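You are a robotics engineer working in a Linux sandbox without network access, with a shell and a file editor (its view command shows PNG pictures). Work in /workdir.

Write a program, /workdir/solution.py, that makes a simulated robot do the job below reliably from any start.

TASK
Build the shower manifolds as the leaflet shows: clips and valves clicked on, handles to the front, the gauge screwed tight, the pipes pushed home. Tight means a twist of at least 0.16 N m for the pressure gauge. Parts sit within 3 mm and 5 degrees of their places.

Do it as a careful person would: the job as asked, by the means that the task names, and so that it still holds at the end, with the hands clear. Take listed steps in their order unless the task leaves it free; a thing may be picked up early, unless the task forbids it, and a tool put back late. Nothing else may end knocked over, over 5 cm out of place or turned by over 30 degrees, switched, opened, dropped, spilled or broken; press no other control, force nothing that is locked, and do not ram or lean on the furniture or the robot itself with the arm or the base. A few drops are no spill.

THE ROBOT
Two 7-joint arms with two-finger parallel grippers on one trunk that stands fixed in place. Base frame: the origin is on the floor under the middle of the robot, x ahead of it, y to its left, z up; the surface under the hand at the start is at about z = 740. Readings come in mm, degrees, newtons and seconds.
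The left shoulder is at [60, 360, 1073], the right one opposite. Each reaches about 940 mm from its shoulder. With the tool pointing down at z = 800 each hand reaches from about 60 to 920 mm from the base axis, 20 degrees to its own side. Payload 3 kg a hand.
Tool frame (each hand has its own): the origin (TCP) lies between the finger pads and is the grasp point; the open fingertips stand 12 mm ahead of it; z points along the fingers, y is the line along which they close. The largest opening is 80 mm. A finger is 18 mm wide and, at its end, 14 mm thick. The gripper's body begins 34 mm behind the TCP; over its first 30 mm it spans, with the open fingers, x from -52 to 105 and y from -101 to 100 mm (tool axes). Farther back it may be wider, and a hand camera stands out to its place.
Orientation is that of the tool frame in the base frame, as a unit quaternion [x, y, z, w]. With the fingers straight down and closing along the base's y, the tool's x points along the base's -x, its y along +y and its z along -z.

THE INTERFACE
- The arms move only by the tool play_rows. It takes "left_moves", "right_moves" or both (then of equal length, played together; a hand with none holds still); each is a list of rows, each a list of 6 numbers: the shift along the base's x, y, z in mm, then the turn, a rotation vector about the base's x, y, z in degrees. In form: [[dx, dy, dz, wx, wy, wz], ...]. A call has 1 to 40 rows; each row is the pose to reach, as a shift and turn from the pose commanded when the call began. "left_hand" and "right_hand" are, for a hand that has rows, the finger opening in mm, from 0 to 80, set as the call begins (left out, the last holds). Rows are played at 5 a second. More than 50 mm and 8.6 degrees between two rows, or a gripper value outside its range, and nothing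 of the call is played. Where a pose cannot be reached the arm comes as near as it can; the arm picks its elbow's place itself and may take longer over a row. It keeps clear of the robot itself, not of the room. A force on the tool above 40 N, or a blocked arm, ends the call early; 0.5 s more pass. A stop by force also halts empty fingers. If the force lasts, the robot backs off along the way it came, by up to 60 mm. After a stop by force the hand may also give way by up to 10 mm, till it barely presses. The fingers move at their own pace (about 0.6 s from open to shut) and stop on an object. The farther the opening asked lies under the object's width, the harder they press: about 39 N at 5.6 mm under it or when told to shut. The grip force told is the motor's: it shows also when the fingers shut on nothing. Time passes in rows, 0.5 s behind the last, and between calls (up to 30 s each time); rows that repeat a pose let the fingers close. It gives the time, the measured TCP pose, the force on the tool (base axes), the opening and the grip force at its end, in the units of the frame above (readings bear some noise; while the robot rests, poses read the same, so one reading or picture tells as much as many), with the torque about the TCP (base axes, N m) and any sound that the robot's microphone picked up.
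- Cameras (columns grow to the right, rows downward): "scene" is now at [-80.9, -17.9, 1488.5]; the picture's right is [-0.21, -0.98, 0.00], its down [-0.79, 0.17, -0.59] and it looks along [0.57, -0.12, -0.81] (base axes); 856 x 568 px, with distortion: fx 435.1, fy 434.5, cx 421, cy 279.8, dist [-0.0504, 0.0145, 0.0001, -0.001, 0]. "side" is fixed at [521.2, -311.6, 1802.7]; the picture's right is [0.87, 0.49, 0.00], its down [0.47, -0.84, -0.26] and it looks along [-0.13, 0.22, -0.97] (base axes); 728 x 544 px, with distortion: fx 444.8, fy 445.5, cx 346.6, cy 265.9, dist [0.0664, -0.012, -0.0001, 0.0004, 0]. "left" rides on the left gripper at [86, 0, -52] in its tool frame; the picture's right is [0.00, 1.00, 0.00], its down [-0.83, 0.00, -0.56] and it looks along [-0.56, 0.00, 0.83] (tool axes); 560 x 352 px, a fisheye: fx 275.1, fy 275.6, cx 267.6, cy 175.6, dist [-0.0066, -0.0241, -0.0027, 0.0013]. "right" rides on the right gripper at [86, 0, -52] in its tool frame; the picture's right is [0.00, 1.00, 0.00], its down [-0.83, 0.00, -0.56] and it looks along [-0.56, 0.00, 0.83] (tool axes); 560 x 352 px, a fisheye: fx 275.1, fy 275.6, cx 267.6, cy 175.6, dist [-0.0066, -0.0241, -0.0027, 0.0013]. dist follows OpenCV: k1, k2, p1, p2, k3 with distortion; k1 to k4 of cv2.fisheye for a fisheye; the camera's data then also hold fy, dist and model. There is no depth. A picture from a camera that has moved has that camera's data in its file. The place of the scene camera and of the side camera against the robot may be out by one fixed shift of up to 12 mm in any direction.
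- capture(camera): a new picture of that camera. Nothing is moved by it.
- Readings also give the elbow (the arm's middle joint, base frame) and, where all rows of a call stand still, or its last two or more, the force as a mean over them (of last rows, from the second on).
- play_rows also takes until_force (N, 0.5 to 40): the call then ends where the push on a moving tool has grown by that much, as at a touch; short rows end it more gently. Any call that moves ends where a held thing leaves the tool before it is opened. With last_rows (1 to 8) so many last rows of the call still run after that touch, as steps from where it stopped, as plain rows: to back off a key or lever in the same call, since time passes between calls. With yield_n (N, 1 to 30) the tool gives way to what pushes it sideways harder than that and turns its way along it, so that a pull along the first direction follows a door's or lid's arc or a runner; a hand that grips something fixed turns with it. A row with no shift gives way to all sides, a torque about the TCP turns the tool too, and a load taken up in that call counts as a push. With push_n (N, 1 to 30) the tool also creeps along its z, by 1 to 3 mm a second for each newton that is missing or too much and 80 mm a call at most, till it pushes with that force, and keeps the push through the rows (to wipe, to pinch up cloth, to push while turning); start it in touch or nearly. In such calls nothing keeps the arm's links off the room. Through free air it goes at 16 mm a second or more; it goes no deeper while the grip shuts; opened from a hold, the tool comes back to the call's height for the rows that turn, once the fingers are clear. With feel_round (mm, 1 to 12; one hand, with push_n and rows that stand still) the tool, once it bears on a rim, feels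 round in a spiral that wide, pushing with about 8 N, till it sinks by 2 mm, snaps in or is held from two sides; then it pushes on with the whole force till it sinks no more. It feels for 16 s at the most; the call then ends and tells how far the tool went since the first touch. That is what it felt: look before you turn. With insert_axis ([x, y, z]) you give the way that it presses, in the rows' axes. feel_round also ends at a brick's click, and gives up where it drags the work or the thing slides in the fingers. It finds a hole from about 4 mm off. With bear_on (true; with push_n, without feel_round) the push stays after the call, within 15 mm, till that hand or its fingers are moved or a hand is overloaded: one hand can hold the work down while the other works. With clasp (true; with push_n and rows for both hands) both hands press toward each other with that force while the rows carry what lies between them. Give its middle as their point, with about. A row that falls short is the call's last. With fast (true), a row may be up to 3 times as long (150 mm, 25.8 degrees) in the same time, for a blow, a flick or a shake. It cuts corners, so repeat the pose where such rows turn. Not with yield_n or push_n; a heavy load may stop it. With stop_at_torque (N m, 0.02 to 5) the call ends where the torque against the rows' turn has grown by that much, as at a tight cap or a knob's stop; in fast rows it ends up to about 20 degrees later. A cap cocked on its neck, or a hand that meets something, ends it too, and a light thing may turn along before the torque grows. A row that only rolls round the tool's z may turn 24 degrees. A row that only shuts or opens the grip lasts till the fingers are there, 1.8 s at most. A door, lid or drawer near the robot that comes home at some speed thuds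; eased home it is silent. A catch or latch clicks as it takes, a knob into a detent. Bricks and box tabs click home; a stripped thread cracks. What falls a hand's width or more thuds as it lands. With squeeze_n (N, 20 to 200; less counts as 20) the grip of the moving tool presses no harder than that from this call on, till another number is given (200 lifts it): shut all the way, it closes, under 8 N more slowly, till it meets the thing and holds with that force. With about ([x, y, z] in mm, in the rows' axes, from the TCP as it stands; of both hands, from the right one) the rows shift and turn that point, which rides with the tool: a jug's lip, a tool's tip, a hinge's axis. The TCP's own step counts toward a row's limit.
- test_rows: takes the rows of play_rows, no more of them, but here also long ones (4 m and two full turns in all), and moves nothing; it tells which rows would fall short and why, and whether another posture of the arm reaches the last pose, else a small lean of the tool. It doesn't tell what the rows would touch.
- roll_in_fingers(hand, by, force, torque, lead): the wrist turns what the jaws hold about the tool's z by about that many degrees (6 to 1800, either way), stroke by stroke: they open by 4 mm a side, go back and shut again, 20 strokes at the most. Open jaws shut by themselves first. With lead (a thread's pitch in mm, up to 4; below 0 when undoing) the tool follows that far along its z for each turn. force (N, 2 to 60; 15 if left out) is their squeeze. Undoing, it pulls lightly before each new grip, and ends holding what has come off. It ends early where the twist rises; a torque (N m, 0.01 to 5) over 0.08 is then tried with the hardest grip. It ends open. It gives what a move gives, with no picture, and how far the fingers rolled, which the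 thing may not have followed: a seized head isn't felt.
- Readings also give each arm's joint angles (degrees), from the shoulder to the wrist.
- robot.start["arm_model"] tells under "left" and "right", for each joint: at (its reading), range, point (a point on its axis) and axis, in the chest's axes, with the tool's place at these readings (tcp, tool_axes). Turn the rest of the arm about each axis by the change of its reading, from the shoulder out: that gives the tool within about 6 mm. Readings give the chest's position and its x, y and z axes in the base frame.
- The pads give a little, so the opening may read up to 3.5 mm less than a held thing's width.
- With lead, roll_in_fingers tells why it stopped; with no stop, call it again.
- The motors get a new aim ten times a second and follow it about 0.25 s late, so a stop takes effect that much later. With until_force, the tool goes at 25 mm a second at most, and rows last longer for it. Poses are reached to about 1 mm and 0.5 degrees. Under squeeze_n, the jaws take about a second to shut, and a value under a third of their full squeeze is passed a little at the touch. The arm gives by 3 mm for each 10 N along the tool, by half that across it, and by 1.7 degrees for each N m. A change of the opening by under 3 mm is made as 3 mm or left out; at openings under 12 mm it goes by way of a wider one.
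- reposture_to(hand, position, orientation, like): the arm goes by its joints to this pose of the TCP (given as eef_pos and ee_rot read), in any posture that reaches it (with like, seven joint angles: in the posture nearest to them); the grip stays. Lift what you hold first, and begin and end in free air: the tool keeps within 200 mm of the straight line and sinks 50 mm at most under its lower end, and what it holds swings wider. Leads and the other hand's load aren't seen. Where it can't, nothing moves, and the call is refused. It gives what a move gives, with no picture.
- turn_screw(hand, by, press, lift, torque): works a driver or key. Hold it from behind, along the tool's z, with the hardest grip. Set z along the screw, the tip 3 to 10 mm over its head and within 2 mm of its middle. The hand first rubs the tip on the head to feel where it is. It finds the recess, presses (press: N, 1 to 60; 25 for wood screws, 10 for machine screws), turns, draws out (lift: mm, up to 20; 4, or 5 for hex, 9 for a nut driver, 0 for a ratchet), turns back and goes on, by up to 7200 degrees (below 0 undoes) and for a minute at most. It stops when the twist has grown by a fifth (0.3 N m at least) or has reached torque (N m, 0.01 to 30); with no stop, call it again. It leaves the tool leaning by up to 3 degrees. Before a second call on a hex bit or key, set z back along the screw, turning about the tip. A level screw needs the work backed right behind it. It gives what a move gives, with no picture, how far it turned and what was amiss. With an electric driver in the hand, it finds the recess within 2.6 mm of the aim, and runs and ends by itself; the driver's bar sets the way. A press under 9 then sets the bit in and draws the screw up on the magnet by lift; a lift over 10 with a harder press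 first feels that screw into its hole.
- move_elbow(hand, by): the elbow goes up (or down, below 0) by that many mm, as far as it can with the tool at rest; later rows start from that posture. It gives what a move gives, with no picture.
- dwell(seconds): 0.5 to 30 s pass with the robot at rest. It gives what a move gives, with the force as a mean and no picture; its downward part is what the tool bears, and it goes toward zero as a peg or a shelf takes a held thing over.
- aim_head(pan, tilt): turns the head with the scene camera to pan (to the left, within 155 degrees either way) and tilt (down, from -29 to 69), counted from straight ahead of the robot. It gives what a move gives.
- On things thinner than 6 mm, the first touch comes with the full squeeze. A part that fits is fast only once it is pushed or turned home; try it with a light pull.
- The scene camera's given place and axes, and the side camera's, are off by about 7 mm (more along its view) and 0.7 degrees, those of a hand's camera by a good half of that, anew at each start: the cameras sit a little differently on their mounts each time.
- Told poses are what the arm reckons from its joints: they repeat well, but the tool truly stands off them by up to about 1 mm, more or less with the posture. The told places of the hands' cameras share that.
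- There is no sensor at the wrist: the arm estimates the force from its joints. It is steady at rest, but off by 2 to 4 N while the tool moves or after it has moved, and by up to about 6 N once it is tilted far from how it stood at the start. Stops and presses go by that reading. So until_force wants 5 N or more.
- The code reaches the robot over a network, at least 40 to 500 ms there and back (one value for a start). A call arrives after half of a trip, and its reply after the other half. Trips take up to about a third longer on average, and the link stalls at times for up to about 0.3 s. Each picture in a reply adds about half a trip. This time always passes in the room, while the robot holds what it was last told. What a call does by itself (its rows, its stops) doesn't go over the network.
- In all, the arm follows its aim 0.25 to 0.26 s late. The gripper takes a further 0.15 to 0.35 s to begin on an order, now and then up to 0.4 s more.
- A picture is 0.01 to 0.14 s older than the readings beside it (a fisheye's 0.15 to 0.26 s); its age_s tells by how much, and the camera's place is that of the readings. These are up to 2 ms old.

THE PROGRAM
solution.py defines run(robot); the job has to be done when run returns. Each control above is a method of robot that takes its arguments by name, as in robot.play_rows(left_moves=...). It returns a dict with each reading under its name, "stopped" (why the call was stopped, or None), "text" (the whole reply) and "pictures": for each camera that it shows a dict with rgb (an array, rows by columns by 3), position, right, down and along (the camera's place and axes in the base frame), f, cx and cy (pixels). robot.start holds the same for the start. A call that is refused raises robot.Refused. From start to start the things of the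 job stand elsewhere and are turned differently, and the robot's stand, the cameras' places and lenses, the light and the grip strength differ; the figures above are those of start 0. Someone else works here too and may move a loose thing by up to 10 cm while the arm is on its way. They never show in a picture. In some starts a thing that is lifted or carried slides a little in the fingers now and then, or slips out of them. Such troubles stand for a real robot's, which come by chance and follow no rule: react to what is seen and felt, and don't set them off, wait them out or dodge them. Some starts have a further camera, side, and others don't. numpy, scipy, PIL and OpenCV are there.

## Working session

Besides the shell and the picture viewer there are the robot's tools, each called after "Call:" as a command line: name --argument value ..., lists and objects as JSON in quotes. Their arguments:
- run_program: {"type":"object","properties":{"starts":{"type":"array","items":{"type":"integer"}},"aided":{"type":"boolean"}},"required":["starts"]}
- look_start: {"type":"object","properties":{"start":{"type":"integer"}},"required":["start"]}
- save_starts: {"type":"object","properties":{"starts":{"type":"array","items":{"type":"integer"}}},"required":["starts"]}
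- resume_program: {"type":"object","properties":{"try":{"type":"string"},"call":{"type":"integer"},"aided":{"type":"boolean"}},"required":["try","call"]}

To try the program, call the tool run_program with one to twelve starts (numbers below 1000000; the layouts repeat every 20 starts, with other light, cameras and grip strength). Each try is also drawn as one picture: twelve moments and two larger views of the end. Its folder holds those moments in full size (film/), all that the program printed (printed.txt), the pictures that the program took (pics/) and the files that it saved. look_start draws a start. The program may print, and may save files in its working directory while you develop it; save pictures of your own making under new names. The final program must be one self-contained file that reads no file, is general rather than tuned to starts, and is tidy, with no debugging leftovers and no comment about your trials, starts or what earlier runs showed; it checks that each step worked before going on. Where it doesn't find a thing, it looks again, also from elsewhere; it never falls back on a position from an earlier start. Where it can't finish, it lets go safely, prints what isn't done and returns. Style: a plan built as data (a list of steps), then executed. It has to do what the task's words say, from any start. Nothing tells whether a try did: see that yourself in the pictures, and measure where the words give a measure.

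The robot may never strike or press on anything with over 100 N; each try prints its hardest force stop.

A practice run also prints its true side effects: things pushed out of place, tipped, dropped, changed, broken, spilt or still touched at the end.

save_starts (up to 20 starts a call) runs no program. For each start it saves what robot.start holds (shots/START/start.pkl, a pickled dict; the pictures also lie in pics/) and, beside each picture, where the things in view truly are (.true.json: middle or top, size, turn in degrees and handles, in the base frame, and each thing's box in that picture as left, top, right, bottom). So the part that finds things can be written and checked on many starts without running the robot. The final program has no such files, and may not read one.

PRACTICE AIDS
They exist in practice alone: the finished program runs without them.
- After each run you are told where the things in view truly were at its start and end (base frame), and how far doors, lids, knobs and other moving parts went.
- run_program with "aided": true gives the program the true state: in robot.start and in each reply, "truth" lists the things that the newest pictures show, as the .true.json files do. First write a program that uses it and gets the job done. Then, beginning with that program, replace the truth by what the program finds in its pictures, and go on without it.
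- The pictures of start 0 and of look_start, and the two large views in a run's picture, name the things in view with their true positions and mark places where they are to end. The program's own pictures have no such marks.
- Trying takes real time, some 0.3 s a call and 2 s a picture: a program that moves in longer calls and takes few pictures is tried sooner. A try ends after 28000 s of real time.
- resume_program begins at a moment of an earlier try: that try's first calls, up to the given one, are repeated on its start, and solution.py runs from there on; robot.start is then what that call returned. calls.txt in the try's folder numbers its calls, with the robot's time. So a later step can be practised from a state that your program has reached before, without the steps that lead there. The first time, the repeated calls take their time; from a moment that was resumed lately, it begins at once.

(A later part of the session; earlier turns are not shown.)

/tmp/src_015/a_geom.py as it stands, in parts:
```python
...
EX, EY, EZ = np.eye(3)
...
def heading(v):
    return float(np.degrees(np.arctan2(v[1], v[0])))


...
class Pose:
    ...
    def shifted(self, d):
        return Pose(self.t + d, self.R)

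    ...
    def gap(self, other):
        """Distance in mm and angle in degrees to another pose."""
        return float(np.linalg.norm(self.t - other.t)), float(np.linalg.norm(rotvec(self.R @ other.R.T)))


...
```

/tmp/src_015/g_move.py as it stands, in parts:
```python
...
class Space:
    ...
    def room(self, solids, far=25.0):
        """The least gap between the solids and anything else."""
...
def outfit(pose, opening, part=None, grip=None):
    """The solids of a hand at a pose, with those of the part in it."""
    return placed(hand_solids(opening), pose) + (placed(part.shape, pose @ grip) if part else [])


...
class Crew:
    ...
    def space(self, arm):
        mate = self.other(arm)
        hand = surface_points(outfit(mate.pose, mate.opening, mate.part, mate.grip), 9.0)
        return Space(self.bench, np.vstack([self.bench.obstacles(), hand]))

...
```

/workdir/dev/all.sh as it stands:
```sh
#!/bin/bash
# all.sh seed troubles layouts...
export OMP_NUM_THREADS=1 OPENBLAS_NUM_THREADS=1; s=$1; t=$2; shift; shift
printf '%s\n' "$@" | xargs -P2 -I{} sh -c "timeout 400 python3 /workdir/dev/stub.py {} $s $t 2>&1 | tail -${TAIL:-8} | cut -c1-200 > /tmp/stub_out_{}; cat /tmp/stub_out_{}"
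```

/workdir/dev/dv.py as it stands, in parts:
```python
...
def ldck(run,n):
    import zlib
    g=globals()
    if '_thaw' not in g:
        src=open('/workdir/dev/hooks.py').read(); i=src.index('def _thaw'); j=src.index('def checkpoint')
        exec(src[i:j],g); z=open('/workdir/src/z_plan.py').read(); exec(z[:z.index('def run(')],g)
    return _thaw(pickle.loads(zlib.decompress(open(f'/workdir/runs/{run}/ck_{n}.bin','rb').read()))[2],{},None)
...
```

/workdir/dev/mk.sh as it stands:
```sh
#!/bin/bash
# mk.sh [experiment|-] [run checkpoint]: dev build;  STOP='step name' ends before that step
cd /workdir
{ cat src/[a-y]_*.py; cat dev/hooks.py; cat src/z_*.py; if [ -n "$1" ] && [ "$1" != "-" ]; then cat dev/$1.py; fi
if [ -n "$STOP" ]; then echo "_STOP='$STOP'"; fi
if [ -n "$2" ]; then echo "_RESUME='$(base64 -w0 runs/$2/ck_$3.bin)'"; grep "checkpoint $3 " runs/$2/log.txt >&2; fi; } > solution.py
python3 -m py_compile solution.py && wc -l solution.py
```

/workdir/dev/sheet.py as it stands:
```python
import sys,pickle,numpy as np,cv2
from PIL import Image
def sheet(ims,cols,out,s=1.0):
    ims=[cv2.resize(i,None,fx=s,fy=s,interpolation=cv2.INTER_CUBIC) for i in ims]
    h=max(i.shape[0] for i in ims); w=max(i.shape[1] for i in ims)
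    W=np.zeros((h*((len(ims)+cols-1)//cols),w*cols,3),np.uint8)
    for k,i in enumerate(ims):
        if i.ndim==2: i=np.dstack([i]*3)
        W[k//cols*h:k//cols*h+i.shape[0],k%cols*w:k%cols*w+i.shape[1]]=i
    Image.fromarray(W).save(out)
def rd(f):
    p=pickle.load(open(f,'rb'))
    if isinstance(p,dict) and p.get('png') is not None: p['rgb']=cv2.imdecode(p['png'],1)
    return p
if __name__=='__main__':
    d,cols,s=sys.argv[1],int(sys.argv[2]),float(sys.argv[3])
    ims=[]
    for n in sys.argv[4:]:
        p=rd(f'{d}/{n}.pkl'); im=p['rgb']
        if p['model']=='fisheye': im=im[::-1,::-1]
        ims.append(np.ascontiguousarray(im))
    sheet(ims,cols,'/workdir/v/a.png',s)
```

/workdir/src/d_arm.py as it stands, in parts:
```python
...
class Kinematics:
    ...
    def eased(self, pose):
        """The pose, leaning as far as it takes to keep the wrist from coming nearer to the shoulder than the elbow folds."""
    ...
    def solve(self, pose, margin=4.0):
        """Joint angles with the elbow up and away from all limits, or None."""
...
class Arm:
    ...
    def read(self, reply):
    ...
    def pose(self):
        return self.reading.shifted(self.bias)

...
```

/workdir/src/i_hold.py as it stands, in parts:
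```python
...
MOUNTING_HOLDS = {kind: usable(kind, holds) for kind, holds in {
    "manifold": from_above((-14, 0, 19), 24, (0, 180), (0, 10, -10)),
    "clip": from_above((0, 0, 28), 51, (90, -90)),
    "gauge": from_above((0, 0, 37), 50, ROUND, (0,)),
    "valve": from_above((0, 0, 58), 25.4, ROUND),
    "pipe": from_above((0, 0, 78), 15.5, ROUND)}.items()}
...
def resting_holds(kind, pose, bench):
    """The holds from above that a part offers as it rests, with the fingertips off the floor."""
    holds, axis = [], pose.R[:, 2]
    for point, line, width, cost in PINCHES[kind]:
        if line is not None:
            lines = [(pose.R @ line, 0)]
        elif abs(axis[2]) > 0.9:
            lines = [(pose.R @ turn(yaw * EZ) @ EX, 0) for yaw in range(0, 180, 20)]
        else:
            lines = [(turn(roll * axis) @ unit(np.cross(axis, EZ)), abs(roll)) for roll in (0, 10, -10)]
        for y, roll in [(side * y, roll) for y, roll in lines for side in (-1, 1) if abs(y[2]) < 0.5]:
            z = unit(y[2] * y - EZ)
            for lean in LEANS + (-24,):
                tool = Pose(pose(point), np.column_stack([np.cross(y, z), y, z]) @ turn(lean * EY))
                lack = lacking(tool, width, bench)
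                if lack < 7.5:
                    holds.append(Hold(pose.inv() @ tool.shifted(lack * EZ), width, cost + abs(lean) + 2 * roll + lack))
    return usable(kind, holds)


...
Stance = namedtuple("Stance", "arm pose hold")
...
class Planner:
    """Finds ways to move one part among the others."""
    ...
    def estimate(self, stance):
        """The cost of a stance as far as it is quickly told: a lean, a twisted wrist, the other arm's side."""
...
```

```bash
cd /workdir && sed -n 1,40p dev/dv.py | cut -c1-220; grep -n "checkpoint" /tmp/stub/7_2/log.txt | tail -3; ls -la runs/stub
```

```text
import glob,pickle,sys,os
for _f in sorted(glob.glob('/workdir/src/[a-y]_*.py')): exec(compile(open(_f).read(),_f,'exec'))
sys.path.insert(0,'/workdir/dev')
from sheet import sheet,rd
np.set_printoptions(precision=2,suppress=True,linewidth=170)
def ld(run,name,mount=None):
    p=rd(f'/workdir/runs/{run}/{name}.pkl'); v=View(p,mount); v.tool=Pose(p['tcp'],p['R']); v.opening=p['open']; v.truth=p.get('truth'); return v
def overlay(v,solids,others=(),s=3,pose=None,crop=True,g=0.8,pad=15,size=None):
    pose=pose or v.pose
    idx,u,_,px,n,inner=outline(v,solids,list(others)+v.blockers,pose,step=2.5)
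    im=(255*(v.rgb/255)**g).astype(np.uint8)
    x0,y0,x1,y1=0,0,im.shape[1],im.shape[0]
    if crop and len(px):
        x0,y0=np.maximum(px.min(0)-pad,0).astype(int); x1,y1=(px.max(0)+pad).astype(int)
    im=im[y0:y1,x0:x1]
    if size: s=min(size/im.shape[0],size/im.shape[1])
    im=cv2.resize(im,None,fx=s,fy=s,interpolation=cv2.INTER_CUBIC)
    for q in px: cv2.circle(im,tuple((((q-[x0,y0])+0.5)*s*16-8).astype(int)),18,(0,255,0),-1,cv2.LINE_AA,4)
    return np.ascontiguousarray(im[::-1,::-1]) if v.fisheye else im
def onz(v,uv,z):
    d=v.rays(np.array(uv,float)); return v.pose.t+d*((z-v.pose.t[2])/d[...,2])[...,None]
def ortho(v,x0,x1,y0,y1,z,s=1.0):
    X,Y=np.meshgrid(np.arange(x1,x0,-1/s),np.arange(y1,y0,-1/s),indexing='ij')
    return v.sample(v.project(np.stack([X,Y,np.full_like(X,z)],-1))).astype(np.uint8)
NOM=Pose((86,0,-52),Rotation.from_matrix(np.array([[0,1,0],[-0.8268,0,-0.5625],[-0.5625,0,0.8268]]).T).as_matrix())
_ld=ld
def ld(run,name,mount=None):
    v=_ld(run,name,mount); v.read=v.tool; v.tool=v.told@NOM.inv(); return v
log=print
_ld2=ld
def ld(run,name,mount=None):
    p=rd(f'/workdir/runs/{run}/{name}.pkl')
    if mount is None and 'mount' in p: mount=Pose(*p['mount'])
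    v=_ld2(run,name,mount); v.blockers=placed(hand_solids(v.opening,1.5)[:5],v.tool); v.name=name; return v
def ldbench(run):
    d=pickle.load(open(f'/workdir/runs/{run}/bench.pkl','rb')); b=Bench(Pose(*d['plate'])); b.trays={k:Pose(*p) for k,p in d['trays'].items()}; b.clutter=d['clutter']; return b
def lds(run,*ns): return [ld(run,f'p{n:03d}') for n in ns]
def ldck(run,n):
    import zlib
    g=globals()
437:== checkpoint 19 call 424 picture 0 real 50 cpu 49
443:== checkpoint 20 call 433 picture 0 real 51 cpu 51
449:== checkpoint 21 call 442 picture 0 real 53 cpu 52
lrwxrwxrwx 1 agent agent 13 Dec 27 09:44 runs/stub -> /tmp/stub/3_2
```

```bash
cd /workdir && ln -sfn /tmp/stub/7_2 runs/stub && cat > /tmp/t7.py <<'EOF'
exec(open('/workdir/dev/dv.py').read())
crew=ldck('stub',19); b=crew.bench
for p in b.loose: print(p,p.middle,p.pose.R[2])
part=[p for p in b.loose if p.kind=='valve'][0]
pl=Planner(crew,part); arm=crew.arms['right']
print(arm.kin.folded,arm.kin.wrist,arm.kin.range)
for h in MOUNTING_HOLDS['valve']:
    st=Stance(arm,part.pose,h); tool=part.pose@h.tool
    if pl.estimate(st)<np.inf:
        e=[round(arm.kin.eased(tool.shifted(u*EZ)).gap(tool)[1]) for u in (0,60,110)]
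        if e[0]==0: print(round(heading(-tool.R[:,0])),round(h.cost),round(pl.space.room(outfit(tool,h.opening),6),1),e,[None if (q:=arm.kin.solve(arm.kin.eased(tool.shifted(u*EZ)),2.0)) is None else q.round() for u in (0,60,110)])
EOF
python3 /tmp/t7.py 2>&1 | head -50
```

```text
blue pipe [ 462.1  -533.99  797.09] [ 0. -0.  1.]
red pipe [ 534.04 -382.96  797.18] [0. 0. 1.]
red pipe [ 534.94 -457.99  797.13] [0. 0. 1.]
blue pipe [ 443.93 -250.18  791.13] [0. 0. 1.]
blue pipe [452.86 128.82 797.13] [0. 0. 1.]
blue valve [ 227.22 -518.72  772.  ] [-0.  0.  1.]
246.7377350236294 (np.float64(87.94233911372382), np.float64(206.9574899843692)) [[-164.  164.]
 [ -99.   99.]
 [ -28.   28.]
 [   6.  174.]
 [-164.  164.]
 [ -33.  179.]
 [-209.  119.]]
```

```bash
cd /workdir && sed -i 's/for lean in LEANS + (-24,):/for lean in LEANS + (-24, 36):/' src/i_hold.py && TAIL=5 dev/all.sh 2 1 7 3 && dev/mk.sh - && cat dev/lg.sh
```

```text
blue pipe 2: the blue pipe slipped out of the fingers
MOVED blue pipe
blue pipe 2: the blue pipe is not where it was
MOVED blue pipe
layout 3 seed 2: bad [] sim 781 calls 342 real 57 aside 1 meet 3 felt 0 repost 0
MOVED blue valve
blue valve 1: the blue valve is not where it was
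MOVED blue valve
blue valve 1: the fingers missed the blue valve
layout 7 seed 2: bad [] sim 1035 calls 403 real 61 aside 4 meet 5 felt 1 repost 0
2193 solution.py
#!/bin/bash
# lg.sh run [from] [to]: summary log (no moves);  M=1 with moves
sed -n "/${2:-.}/,/${3:-NEVERMATCH}/p" /workdir/runs/$1/log.txt | { if [ -z "$M" ]; then grep -vE '^  \[[0-9.]+\] [LR] at' | sed -E 's/^  \[[0-9.]+\] ([LR]) picture (p[0-9]+).*/\1\2/' ; else sed -E 's/ T \[[^]]*\]//; s/ off .*bias.*//'; fi; } | sed -E 's/ +/ /g; s/\[ /[/g; s/ \]/]/g; s/-0\.([] ])/0\1/g; s/([0-9])\.([] ])/\1\2/g' | cut -c1-${W:-150} | awk '/^[LR]p[0-9]+$/{printf "%s ",$0;next}{print}'
```

Call:
run_program --starts '[23,25,47,28]' --aided true

```text
start 23: the program ran to its end; ended at 797 s after 375 calls; force stops 0; side effects: none; picture: runs/017_start23/film.png
truly, at the start (base frame, mm): hot manifold middle [434.0, 238.0, 785.0], turned 0.0 degrees; red pipe tail middle [538.0, -410.0, 797.0], turned -89.0 degrees; red pipe tail middle [539.0, -485.0, 797.0], turned -89.0 degrees; cold manifold middle [434.0, 157.0, 785.0], turned 0.0 degrees; blue pipe tail middle [463.0, -410.0, 797.0], turned -89.0 degrees; blue pipe tail middle [464.0, -485.0, 797.0], turned -89.0 degrees; blue pipe tail middle [465.0, -560.0, 797.0], turned -89.0 degrees; red push-fit valve middle [381.0, -411.0, 784.0], turned -89.0 degrees; red push-fit valve middle [381.0, -486.0, 784.0], turned -89.0 degrees; blue push-fit valve middle [301.0, -412.0, 784.0], turned -89.0 degrees; blue push-fit valve middle [284.0, -463.0, 763.0], turned 124.0 degrees; blue push-fit valve middle [302.0, -562.0, 784.0], turned -89.0 degrees; saddle clip middle [320.0, 80.0, 767.0], turned -90.0 degrees; saddle clip middle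 [388.0, 67.0, 760.0], turned 117.0 degrees; saddle clip middle [480.0, 80.0, 767.0], turned -90.0 degrees; saddle clip middle [560.0, 80.0, 767.0], turned -90.0 degrees
truly, at the end (base frame, mm): hot manifold middle [505.0, -139.0, 784.0], turned -90.0 degrees; red pipe tail middle [506.0, -160.0, 876.0], turned -89.0 degrees; red pipe tail middle [506.0, -104.0, 876.0], turned -90.0 degrees; cold manifold middle [395.0, -139.0, 784.0], turned -90.0 degrees; blue pipe tail middle [396.0, -104.0, 876.0], turned -90.0 degrees; blue pipe tail middle [396.0, -160.0, 876.0], turned -90.0 degrees; blue pipe tail middle [396.0, -215.0, 876.0], turned -89.0 degrees; red push-fit valve middle [498.0, -160.0, 821.0], turned -90.0 degrees; red push-fit valve middle [498.0, -105.0, 821.0], turned -90.0 degrees; blue push-fit valve middle [388.0, -160.0, 821.0], turned -90.0 degrees; blue push-fit valve middle [388.0, -215.0, 821.0], turned -89.0 degrees; blue push-fit valve middle [388.0, -105.0, 821.0], turned -89.0 degrees; saddle clip middle [505.0, -66.0, 777.0], turned -90.0 degrees; saddle clip middle [505.0, -250.0, 777.0], turned 90.0 degrees; saddle clip middle [395.0, -67.0, 777.0], turned -90.0 degrees; saddle clip middle [395.0, -251.0, 777.0], turned -90.0 degrees

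start 25: the program ran to its end; ended at 970 s after 496 calls; force stops 1, the hardest at 40 N; side effects: none; picture: runs/017_start25/film.png
truly, at the start (base frame, mm): hot manifold middle [534.0, 388.0, 785.0], turned 0.0 degrees; red pipe tail middle [634.0, -236.0, 797.0], turned -89.0 degrees; red pipe tail middle [635.0, -311.0, 797.0], turned -89.0 degrees; cold manifold middle [534.0, 307.0, 785.0], turned 0.0 degrees; blue pipe tail middle [559.0, -237.0, 797.0], turned -89.0 degrees; blue pipe tail middle [560.0, -312.0, 797.0], turned -89.0 degrees; blue pipe tail middle [560.0, -387.0, 797.0], turned -89.0 degrees; red push-fit valve middle [476.0, -238.0, 784.0], turned -89.0 degrees; red push-fit valve middle [477.0, -313.0, 784.0], turned -89.0 degrees; blue push-fit valve middle [396.0, -238.0, 784.0], turned -89.0 degrees; blue push-fit valve middle [397.0, -313.0, 784.0], turned -89.0 degrees; blue push-fit valve middle [389.0, -429.0, 759.0], turned -90.0 degrees; saddle clip middle [424.0, 215.0, 760.0], turned -169.0 degrees; saddle clip middle [500.0, 230.0, 767.0], turned -90.0 degrees; saddle clip middle [580.0, 230.0, 767.0], turned -90.0 degrees; saddle clip middle [675.0, 217.0, 760.0], turned 144.0 degrees
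truly, at the end (base frame, mm): hot manifold middle [606.0, 10.0, 784.0], turned -90.0 degrees; red pipe tail middle [606.0, -11.0, 876.0], turned -120.0 degrees; red pipe tail middle [606.0, 44.0, 876.0], turned -90.0 degrees; cold manifold middle [495.0, 10.0, 784.0], turned -90.0 degrees; blue pipe tail middle [495.0, 43.0, 876.0], turned -90.0 degrees; blue pipe tail middle [495.0, -13.0, 876.0], turned -89.0 degrees; blue pipe tail middle [496.0, -67.0, 876.0], turned -90.0 degrees; red push-fit valve middle [598.0, 45.0, 821.0], turned -94.0 degrees; red push-fit valve middle [598.0, -11.0, 821.0], turned -89.0 degrees; blue push-fit valve middle [487.0, 44.0, 821.0], turned -90.0 degrees; blue push-fit valve middle [487.0, -12.0, 821.0], turned -92.0 degrees; blue push-fit valve middle [487.0, -67.0, 821.0], turned -89.0 degrees; saddle clip middle [495.0, -102.0, 777.0], turned 90.0 degrees; saddle clip middle [495.0, 82.0, 777.0], turned -91.0 degrees; saddle clip middle [605.0, 82.0, 777.0], turned -90.0 degrees; saddle clip middle [605.0, -102.0, 777.0], turned 91.0 degrees
red pipe 1: the red pipe does not go onto its seat
final check: no hand can set the red valve right
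final check: no hand can set the red valve right

start 47: the program ran to its end; ended at 947 s after 453 calls; force stops 0; side effects: none; picture: runs/017_start47/film.png
truly, at the start (base frame, mm): hot manifold middle [445.0, 280.0, 785.0], turned 0.0 degrees; red pipe tail middle [534.0, -383.0, 797.0], turned -89.0 degrees; red pipe tail middle [535.0, -458.0, 797.0], turned -89.0 degrees; cold manifold middle [445.0, 199.0, 785.0], turned 0.0 degrees; blue pipe tail middle [459.0, -384.0, 797.0], turned -89.0 degrees; blue pipe tail middle [460.0, -459.0, 797.0], turned -89.0 degrees; blue pipe tail middle [461.0, -534.0, 797.0], turned -89.0 degrees; red push-fit valve middle [376.0, -386.0, 784.0], turned -89.0 degrees; red push-fit valve middle [386.0, -487.0, 764.0], turned 86.0 degrees; blue push-fit valve middle [325.0, -411.0, 763.0], turned -57.0 degrees; blue push-fit valve middle [297.0, -462.0, 784.0], turned -89.0 degrees; blue push-fit valve middle [299.0, -537.0, 784.0], turned -89.0 degrees; saddle clip middle [350.0, 132.0, 760.0], turned -113.0 degrees; saddle clip middle [426.0, 117.0, 760.0], turned -10.0 degrees; saddle clip middle [489.0, 140.0, 760.0], turned -173.0 degrees; saddle clip middle [571.0, 122.0, 767.0], turned -90.0 degrees
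truly, at the end (base frame, mm): hot manifold middle [505.0, -91.0, 784.0], turned -90.0 degrees; red pipe tail middle [505.0, -57.0, 876.0], turned -89.0 degrees; red pipe tail middle [505.0, -113.0, 876.0], turned -90.0 degrees; cold manifold middle [395.0, -90.0, 784.0], turned -90.0 degrees; blue pipe tail middle [395.0, -57.0, 876.0], turned -89.0 degrees; blue pipe tail middle [396.0, -167.0, 876.0], turned -89.0 degrees; blue pipe tail middle [396.0, -112.0, 876.0], turned -89.0 degrees; red push-fit valve middle [497.0, -56.0, 821.0], turned -91.0 degrees; red push-fit valve middle [497.0, -111.0, 821.0], turned -93.0 degrees; blue push-fit valve middle [388.0, -166.0, 821.0], turned -89.0 degrees; blue push-fit valve middle [388.0, -111.0, 821.0], turned -90.0 degrees; blue push-fit valve middle [388.0, -56.0, 821.0], turned -90.0 degrees; saddle clip middle [395.0, -18.0, 777.0], turned 90.0 degrees; saddle clip middle [395.0, -202.0, 777.0], turned 89.0 degrees; saddle clip middle [505.0, -18.0, 777.0], turned 90.0 degrees; saddle clip middle [505.0, -202.0, 777.0], turned 90.0 degrees
red valve 2: the fingers met something on their way to the red valve
red valve 2: the red valve lies too close to something for that grip

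start 28: the program ran to its end; ended at 846 s after 449 calls; force stops 0; side effects: none; picture: runs/017_start28/film.png
truly, at the start (base frame, mm): hot manifold middle [470.0, 430.0, 785.0], turned 1.0 degrees; red pipe tail middle [603.0, -220.0, 797.0], turned -95.0 degrees; red pipe tail middle [597.0, -295.0, 797.0], turned -95.0 degrees; cold manifold middle [472.0, 349.0, 785.0], turned 1.0 degrees; blue pipe tail middle [529.0, -214.0, 797.0], turned -95.0 degrees; blue pipe tail middle [522.0, -289.0, 797.0], turned -95.0 degrees; blue pipe tail middle [516.0, -363.0, 797.0], turned -95.0 degrees; red push-fit valve middle [446.0, -207.0, 784.0], turned -95.0 degrees; red push-fit valve middle [440.0, -282.0, 784.0], turned -95.0 degrees; blue push-fit valve middle [366.0, -200.0, 784.0], turned -95.0 degrees; blue push-fit valve middle [341.0, -265.0, 763.0], turned 157.0 degrees; blue push-fit valve middle [354.0, -350.0, 784.0], turned -95.0 degrees; saddle clip middle [360.0, 270.0, 767.0], turned -89.0 degrees; saddle clip middle [440.0, 272.0, 767.0], turned -89.0 degrees; saddle clip middle [516.0, 291.0, 760.0], turned 57.0 degrees; saddle clip middle [600.0, 275.0, 767.0], turned -89.0 degrees
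truly, at the end (base frame, mm): hot manifold middle [555.0, 60.0, 784.0], turned -90.0 degrees; red pipe tail middle [555.0, 39.0, 876.0], turned -93.0 degrees; red pipe tail middle [555.0, 94.0, 876.0], turned -93.0 degrees; cold manifold middle [445.0, 60.0, 784.0], turned -90.0 degrees; blue pipe tail middle [446.0, 93.0, 876.0], turned -93.0 degrees; blue pipe tail middle [447.0, -17.0, 876.0], turned -90.0 degrees; blue pipe tail middle [446.0, 39.0, 876.0], turned -93.0 degrees; red push-fit valve middle [547.0, 39.0, 821.0], turned -90.0 degrees; red push-fit valve middle [547.0, 94.0, 821.0], turned -90.0 degrees; blue push-fit valve middle [438.0, 94.0, 821.0], turned -90.0 degrees; blue push-fit valve middle [438.0, -16.0, 821.0], turned -92.0 degrees; blue push-fit valve middle [438.0, 39.0, 821.0], turned -89.0 degrees; saddle clip middle [445.0, -52.0, 777.0], turned -90.0 degrees; saddle clip middle [555.0, 132.0, 777.0], turned -90.0 degrees; saddle clip middle [555.0, -52.0, 777.0], turned 90.0 degrees; saddle clip middle [445.0, 132.0, 777.0], turned -90.0 degrees
hot manifold: the red manifold slipped out of the fingers
cold right clip: the clip is not where it was
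```

```bash
cd /workdir && dev/lg.sh 017_start25 '## red valve 1' | grep -v "^== check" | cut -c1-170 | head -150
```

```text
## red valve 1
 way mount red valve 1 right right [482.4 -236.1 783.5] [603.3 45.7 787.9] None
Rp047  pick red valve 0.96 [0.3 0.1 0] [-0.1 -0.1 -0.4] hold [0 0 58] [23.5 -178.5 0] 0
Rp048  grip 0.88 [0.4 -0.2 -0.4] [0.1 0.1 1]
 loose 0.9 [0.6 -0.2 -0.7] [0.1 -0.2 1.1]
 base 0.7 225 [-0.2 -0.1 0 0.1]
 touch 11.4
 pushed 5.0 0
Rp049  base 0.76 185 [0.1 0.3 0 0]
 sits red valve 1 0.93 [-0.8 -0.3 6.7] [-0.2 -0.4 1.2]
Lp050 Lp051  base 0.82 194 [-0.2 0.8 -0.1 0]
 sits red valve 1 0.85 [-0.3 0.1 5.6] [0 0.3 0.9]
Lp052  base 0.83 136 [-0.3 0.9 0 0]
 sits red valve 1 0.98 [-0.1 -0.2 0] [0.1 0.4 -0.3]
## red valve 2
 way mount red valve 56 right right [483.4 -311.4 783.5] [603.4 -9.3 787.9] None
Rp053  pick red valve 0.99 [0.3 0.4 -0.1] [-0.1 0 0.8] hold [0 0 58] [68.9 -166.3 0] 11
Rp054  grip 0.87 [1 -0.1 0] [0 0.2 -1.1]
 loose 0.9 [1.3 0 -0.3] [0 0 -1.6]
 base 0.73 144 [0.3 0 0 0.1]
 touch 17.2
 pushed 0.5 1
Rp055  base 0.77 105 [0.6 -0.3 0 0.1]
 sits red valve 2 0.92 [-0.7 0 0.9] [-0.8 0.8 0.9]
## blue valve 1
 way mount blue valve 1 right right [402.5 -237.1 783.9] [493.3 45.6 788.2] None
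Rp056  pick blue valve 0.99 [-0.2 0.1 -0.2] [0 -0.2 1] hold [0 0 58] [46.6 -173.9 0] 0
Rp057  grip 0.96 [0.1 -0.1 0.1] [0 0 0.2]
 loose 0.94 [0.1 -0.1 0.2] [0 0.1 0.3]
 base 0.74 290 [0.2 0.3 -0.1 -0.1]
 touch 11.2
 pushed 3.1 0
Rp058  base 0.76 247 [-0.6 -0.4 -0.2 0]
 sits blue valve 1 0.95 [-0.5 -0.7 3.9] [-0.9 0.7 0]
Lp059 Lp060  base 0.9 247 [-0.7 0 -0.1 0.1]
 sits blue valve 1 0.95 [-0.1 -0.2 2.6] [-0.8 1.3 -0.6]
Lp061  base 0.89 159 [-0.9 0.2 0 0]
 sits blue valve 1 0.98 [-0.1 0 0.3] [-0.1 0.6 -0.6]
## blue valve 2
 way mount blue valve 11 right right [403.3 -312 783.6] [493.4 -9.4 788.2] None
Rp062  pick blue valve 0.98 [-0.3 -0.1 -0.1] [0 -0.2 0.8] hold [0 0 58] [46.6 -173.9 0] 0
Rp063  grip 0.95 [0.1 -0.1 -0.4] [0 0 0.2]
 loose 0.95 [0.2 -0.1 -0.5] [0 0 0.1]
 base 0.73 230 [-0.3 -0.5 -0.2 0]
 touch 14.3
 pushed 0.4 1
Rp064  base 0.72 182 [-0.3 -0.6 -0.2 0]
 sits blue valve 2 0.91 [-0.8 -0.6 1.8] [-0.5 0.2 -0.6]
## blue valve 3
Rp065 Rp066  examine 0.73 [389.6 -422.3 763.4] [0.8 0.6 0]
 waist 0.83
 way ASIDE blue valve 83 right right [387.8 -422.5 763.7] [464.6 -339.4 777.2] None
Rp067  pick blue valve 0.92 [0.5 -0.3 0.4] [0 -0.1 -0.4] hold [0.4 -0.3 60] [-33.1 -72.9 -40.9] 33
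Rp068  grip 0.57 [0.1 0 -0.1] [-0.7 0 -0.2]
 loose 0.6 [0.5 0 0.3] [-0.3 0.9 0]
 way mount blue valve 192 right left [436.9 -355.4 764.8] [493.5 -64.4 788.2] [470 -110.1 845.2]
Rp069  pick blue valve 0.85 [-0.6 1.2 -0.1] [1.3 0.6 5.6] hold [2.2 -6.7 4] [-100.1 60.2 81.1] 44
Rp070  grip 0.5 [0.2 0.1 0.3] [0 0 -0.3]
 loose 0.54 [1 0.2 -0.2] [0 0.3 -0.5]
Lp071  meet 0.86 [-2.1 0.7 1.2] [-0.3 1.1 1.1]
Lp072  grip 0.92 [-0.8 -0.3 1.1] [0.1 -0.4 0.1]
 loose 0.93 [-0.8 -0.3 1.1] [0.1 -0.4 0.1]
 base 0.71 164 [-0.2 -0.1 0 0]
 touch 14.0
 pushed 0.5 1
Lp073  base 0.69 132 [-0.3 -0.4 0 0]
 sits blue valve 3 0.96 [-0.8 0.1 1] [0.8 1.7 0.7]
## red pipe 1
 way mount red pipe 1 right right [633.2 -309.8 796.6] [603.4 45.7 830.4] None
Rp074  pick red pipe 1.0 [-0.4 2.4 0.3] [-0.1 0.1 0] hold [0 0 78] [46.6 -173.9 0] 0
Rp075  grip 0.43 [0.8 -0.1 0] [0 0.3 0]
 loose 0.96 [4.2 0.1 8] [0 0.1 0]
 base 0.95 85 [0.8 -0.5 0 0]
Rp076  grip 0.97 [0.2 0 0] [0 0.1 0]
 loose 0.95 [0.8 0 0.1] [0 0.6 0]
 base 0.93 70 [0.9 -0.5 0 0]
 touch 24.2
 felt [0.6 -2.5 22.7]
Rp077  grip 0.89 [-0.4 0.3 -1] [-0.2 0 0]
 loose 0.9 [-0.1 0.4 -1.4] [-0.2 -0.2 0]
 base 0.93 69 [1 -0.3 0 0]
 touch 23.9
 felt [-0.2 -2.9 22.4]
Rp078  grip 0.93 [-0.7 0.5 -1] [-0.2 -0.2 0.1]
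 loose 0.92 [-1.7 0.7 -1.9] [-0.4 -1.9 0]
 base 0.85 73 [0.8 -0.3 0 0]
 touch 23.5
 felt [0.8 -2.2 22.4]
!! TROUBLE red pipe 1 the red pipe does not go onto its seat
Rp079  grip 0.85 [-2.7 -0.7 0.8] [0.2 -1.4 -0.1]
 loose 0.95 [-4.1 -0.9 1] [0.3 -2.1 -0.1]
## red pipe 1
 way mount red pipe 0 left left [553.7 236.6 797.1] [603.4 45.7 830.4] None
Lp080  pick red pipe 1.0 [1.5 1.6 0.2] [-0.1 0 0] hold [0 0 78] [46.6 173.9 0] 0
Lp081  grip 0.95 [0.6 -0.2 0.5] [0 -0.1 0]
 loose 0.94 [1.3 -0.2 -0.1] [0.1 -0.3 0]
 base 0.81 62 [0.4 0 0 0]
 touch 1.2
 pushed 1.0 0
Lp082  base 0.74 58 [0.4 0 0 0]
 sits red pipe 1 0.96 [-1 0 2] [-0.2 0 0]
## red pipe 2
 way mount red pipe 1 right right [632.5 -234.7 796.6] [603.5 -9.3 830.4] None
Rp083  pick red pipe 1.0 [0.1 2.4 0.2] [-0.1 0 0] hold [0 0 78] [46.6 -173.9 0] 0
Rp084  grip 0.91 [0.5 -0.1 0.4] [0.1 0 0]
 loose 0.91 [1.1 -0.1 0.2] [0.1 0.1 0]
 base 0.78 92 [0.6 0.2 0 0]
 touch 0.4
 pushed 0.4 0
Rp085  base 0.78 76 [0.5 0.2 0 0]
 sits red pipe 2 0.98 [-0.6 -1 1.5] [-0.5 0.2 0]
## blue pipe 1
 way mount blue pipe 1 right right [557.6 -235.3 796.4] [493.4 45.6 830.7] None
Rp086  pick blue pipe 1.0 [0.1 3.2 0.3] [-0.1 0 0] hold [0 0 78] [46.6 -173.9 0] 0
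Rp087  grip 0.87 [0.2 -0.1 -0.2] [0 0 0]
 loose 0.88 [0.9 -0.2 -0.5] [0.1 0 0]
 base 0.99 85 [-0.5 -0.6 0 0]
 touch 0.1
 pushed 0.1 0
Rp088  base 1.0 68 [-0.7 -0.4 0 0]
 sits blue pipe 1 1.0 [-0.3 -0.8 1.6] [0.2 -0.8 0]
## blue pipe 2
 way mount blue pipe 1 right right [558.4 -310.4 796.3] [493.5 -9.4 830.7] None
Rp089  pick blue pipe 0.98 [-1 3.3 0.3] [-0.1 0 0] hold [0 0 78] [46.6 -173.9 0] 0
Rp090  grip 0.48 [0.8 -0.2 0] [0.1 0.2 0]
 loose 0.88 [1.3 -0.2 6.1] [0.1 -1.2 0.1]
 base 0.99 71 [-0.6 -0.5 0 0]
Rp091  grip 0.91 [0.1 -0.1 0] [0.1 0.1 0]
 loose 0.91 [1.1 -0.1 0.6] [0.1 1.3 0]
 base 0.98 64 [-0.5 -0.5 0 0]
 touch 22.3
 felt [0.3 -1.9 0.6]
 pushed 0.6 0
Rp092  base 0.87 60 [-0.6 -0.9 0 0]
 sits blue pipe 2 0.99 [-0.1 -1.4 2.1] [1 -0.6 0]
## blue pipe 3
 way mount blue pipe 1 right right [559.2 -385.4 796.7] [493.6 -64.4 830.7] None
Rp093  pick blue pipe 1.0 [-2.1 3.2 0.1] [0 -0.2 0] hold [0 0 78] [46.6 -173.9 0] 0
Rp094  grip 0.9 [0.8 -0.1 0.1] [0 0.1 0]
 loose 0.91 [2 -0.1 -0.5] [0.1 0 0]
 base 1.0 72 [-0.2 -1.1 0 0]
 touch 0.5
 pushed 0.3 0
Rp095  base 0.97 58 [-0.3 -0.8 0 0]
 sits blue pipe 3 0.99 [-0.6 -1.1 1.9] [0.1 -0.2 0]
## final check
Rp096 Rp097 Rp098  base 0.98 1152 [-0.4 0.1 -0.1 0.1]
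 sits hot manifold 0.8 [0.7 1.5 -0.7] [1.3 0 0.1]
 base 0.98 1152 [-0.4 0 -0.1 0.1]
 sits cold manifold 0.91 [1 0.2 -1] [1.4 0.5 0.1]
```

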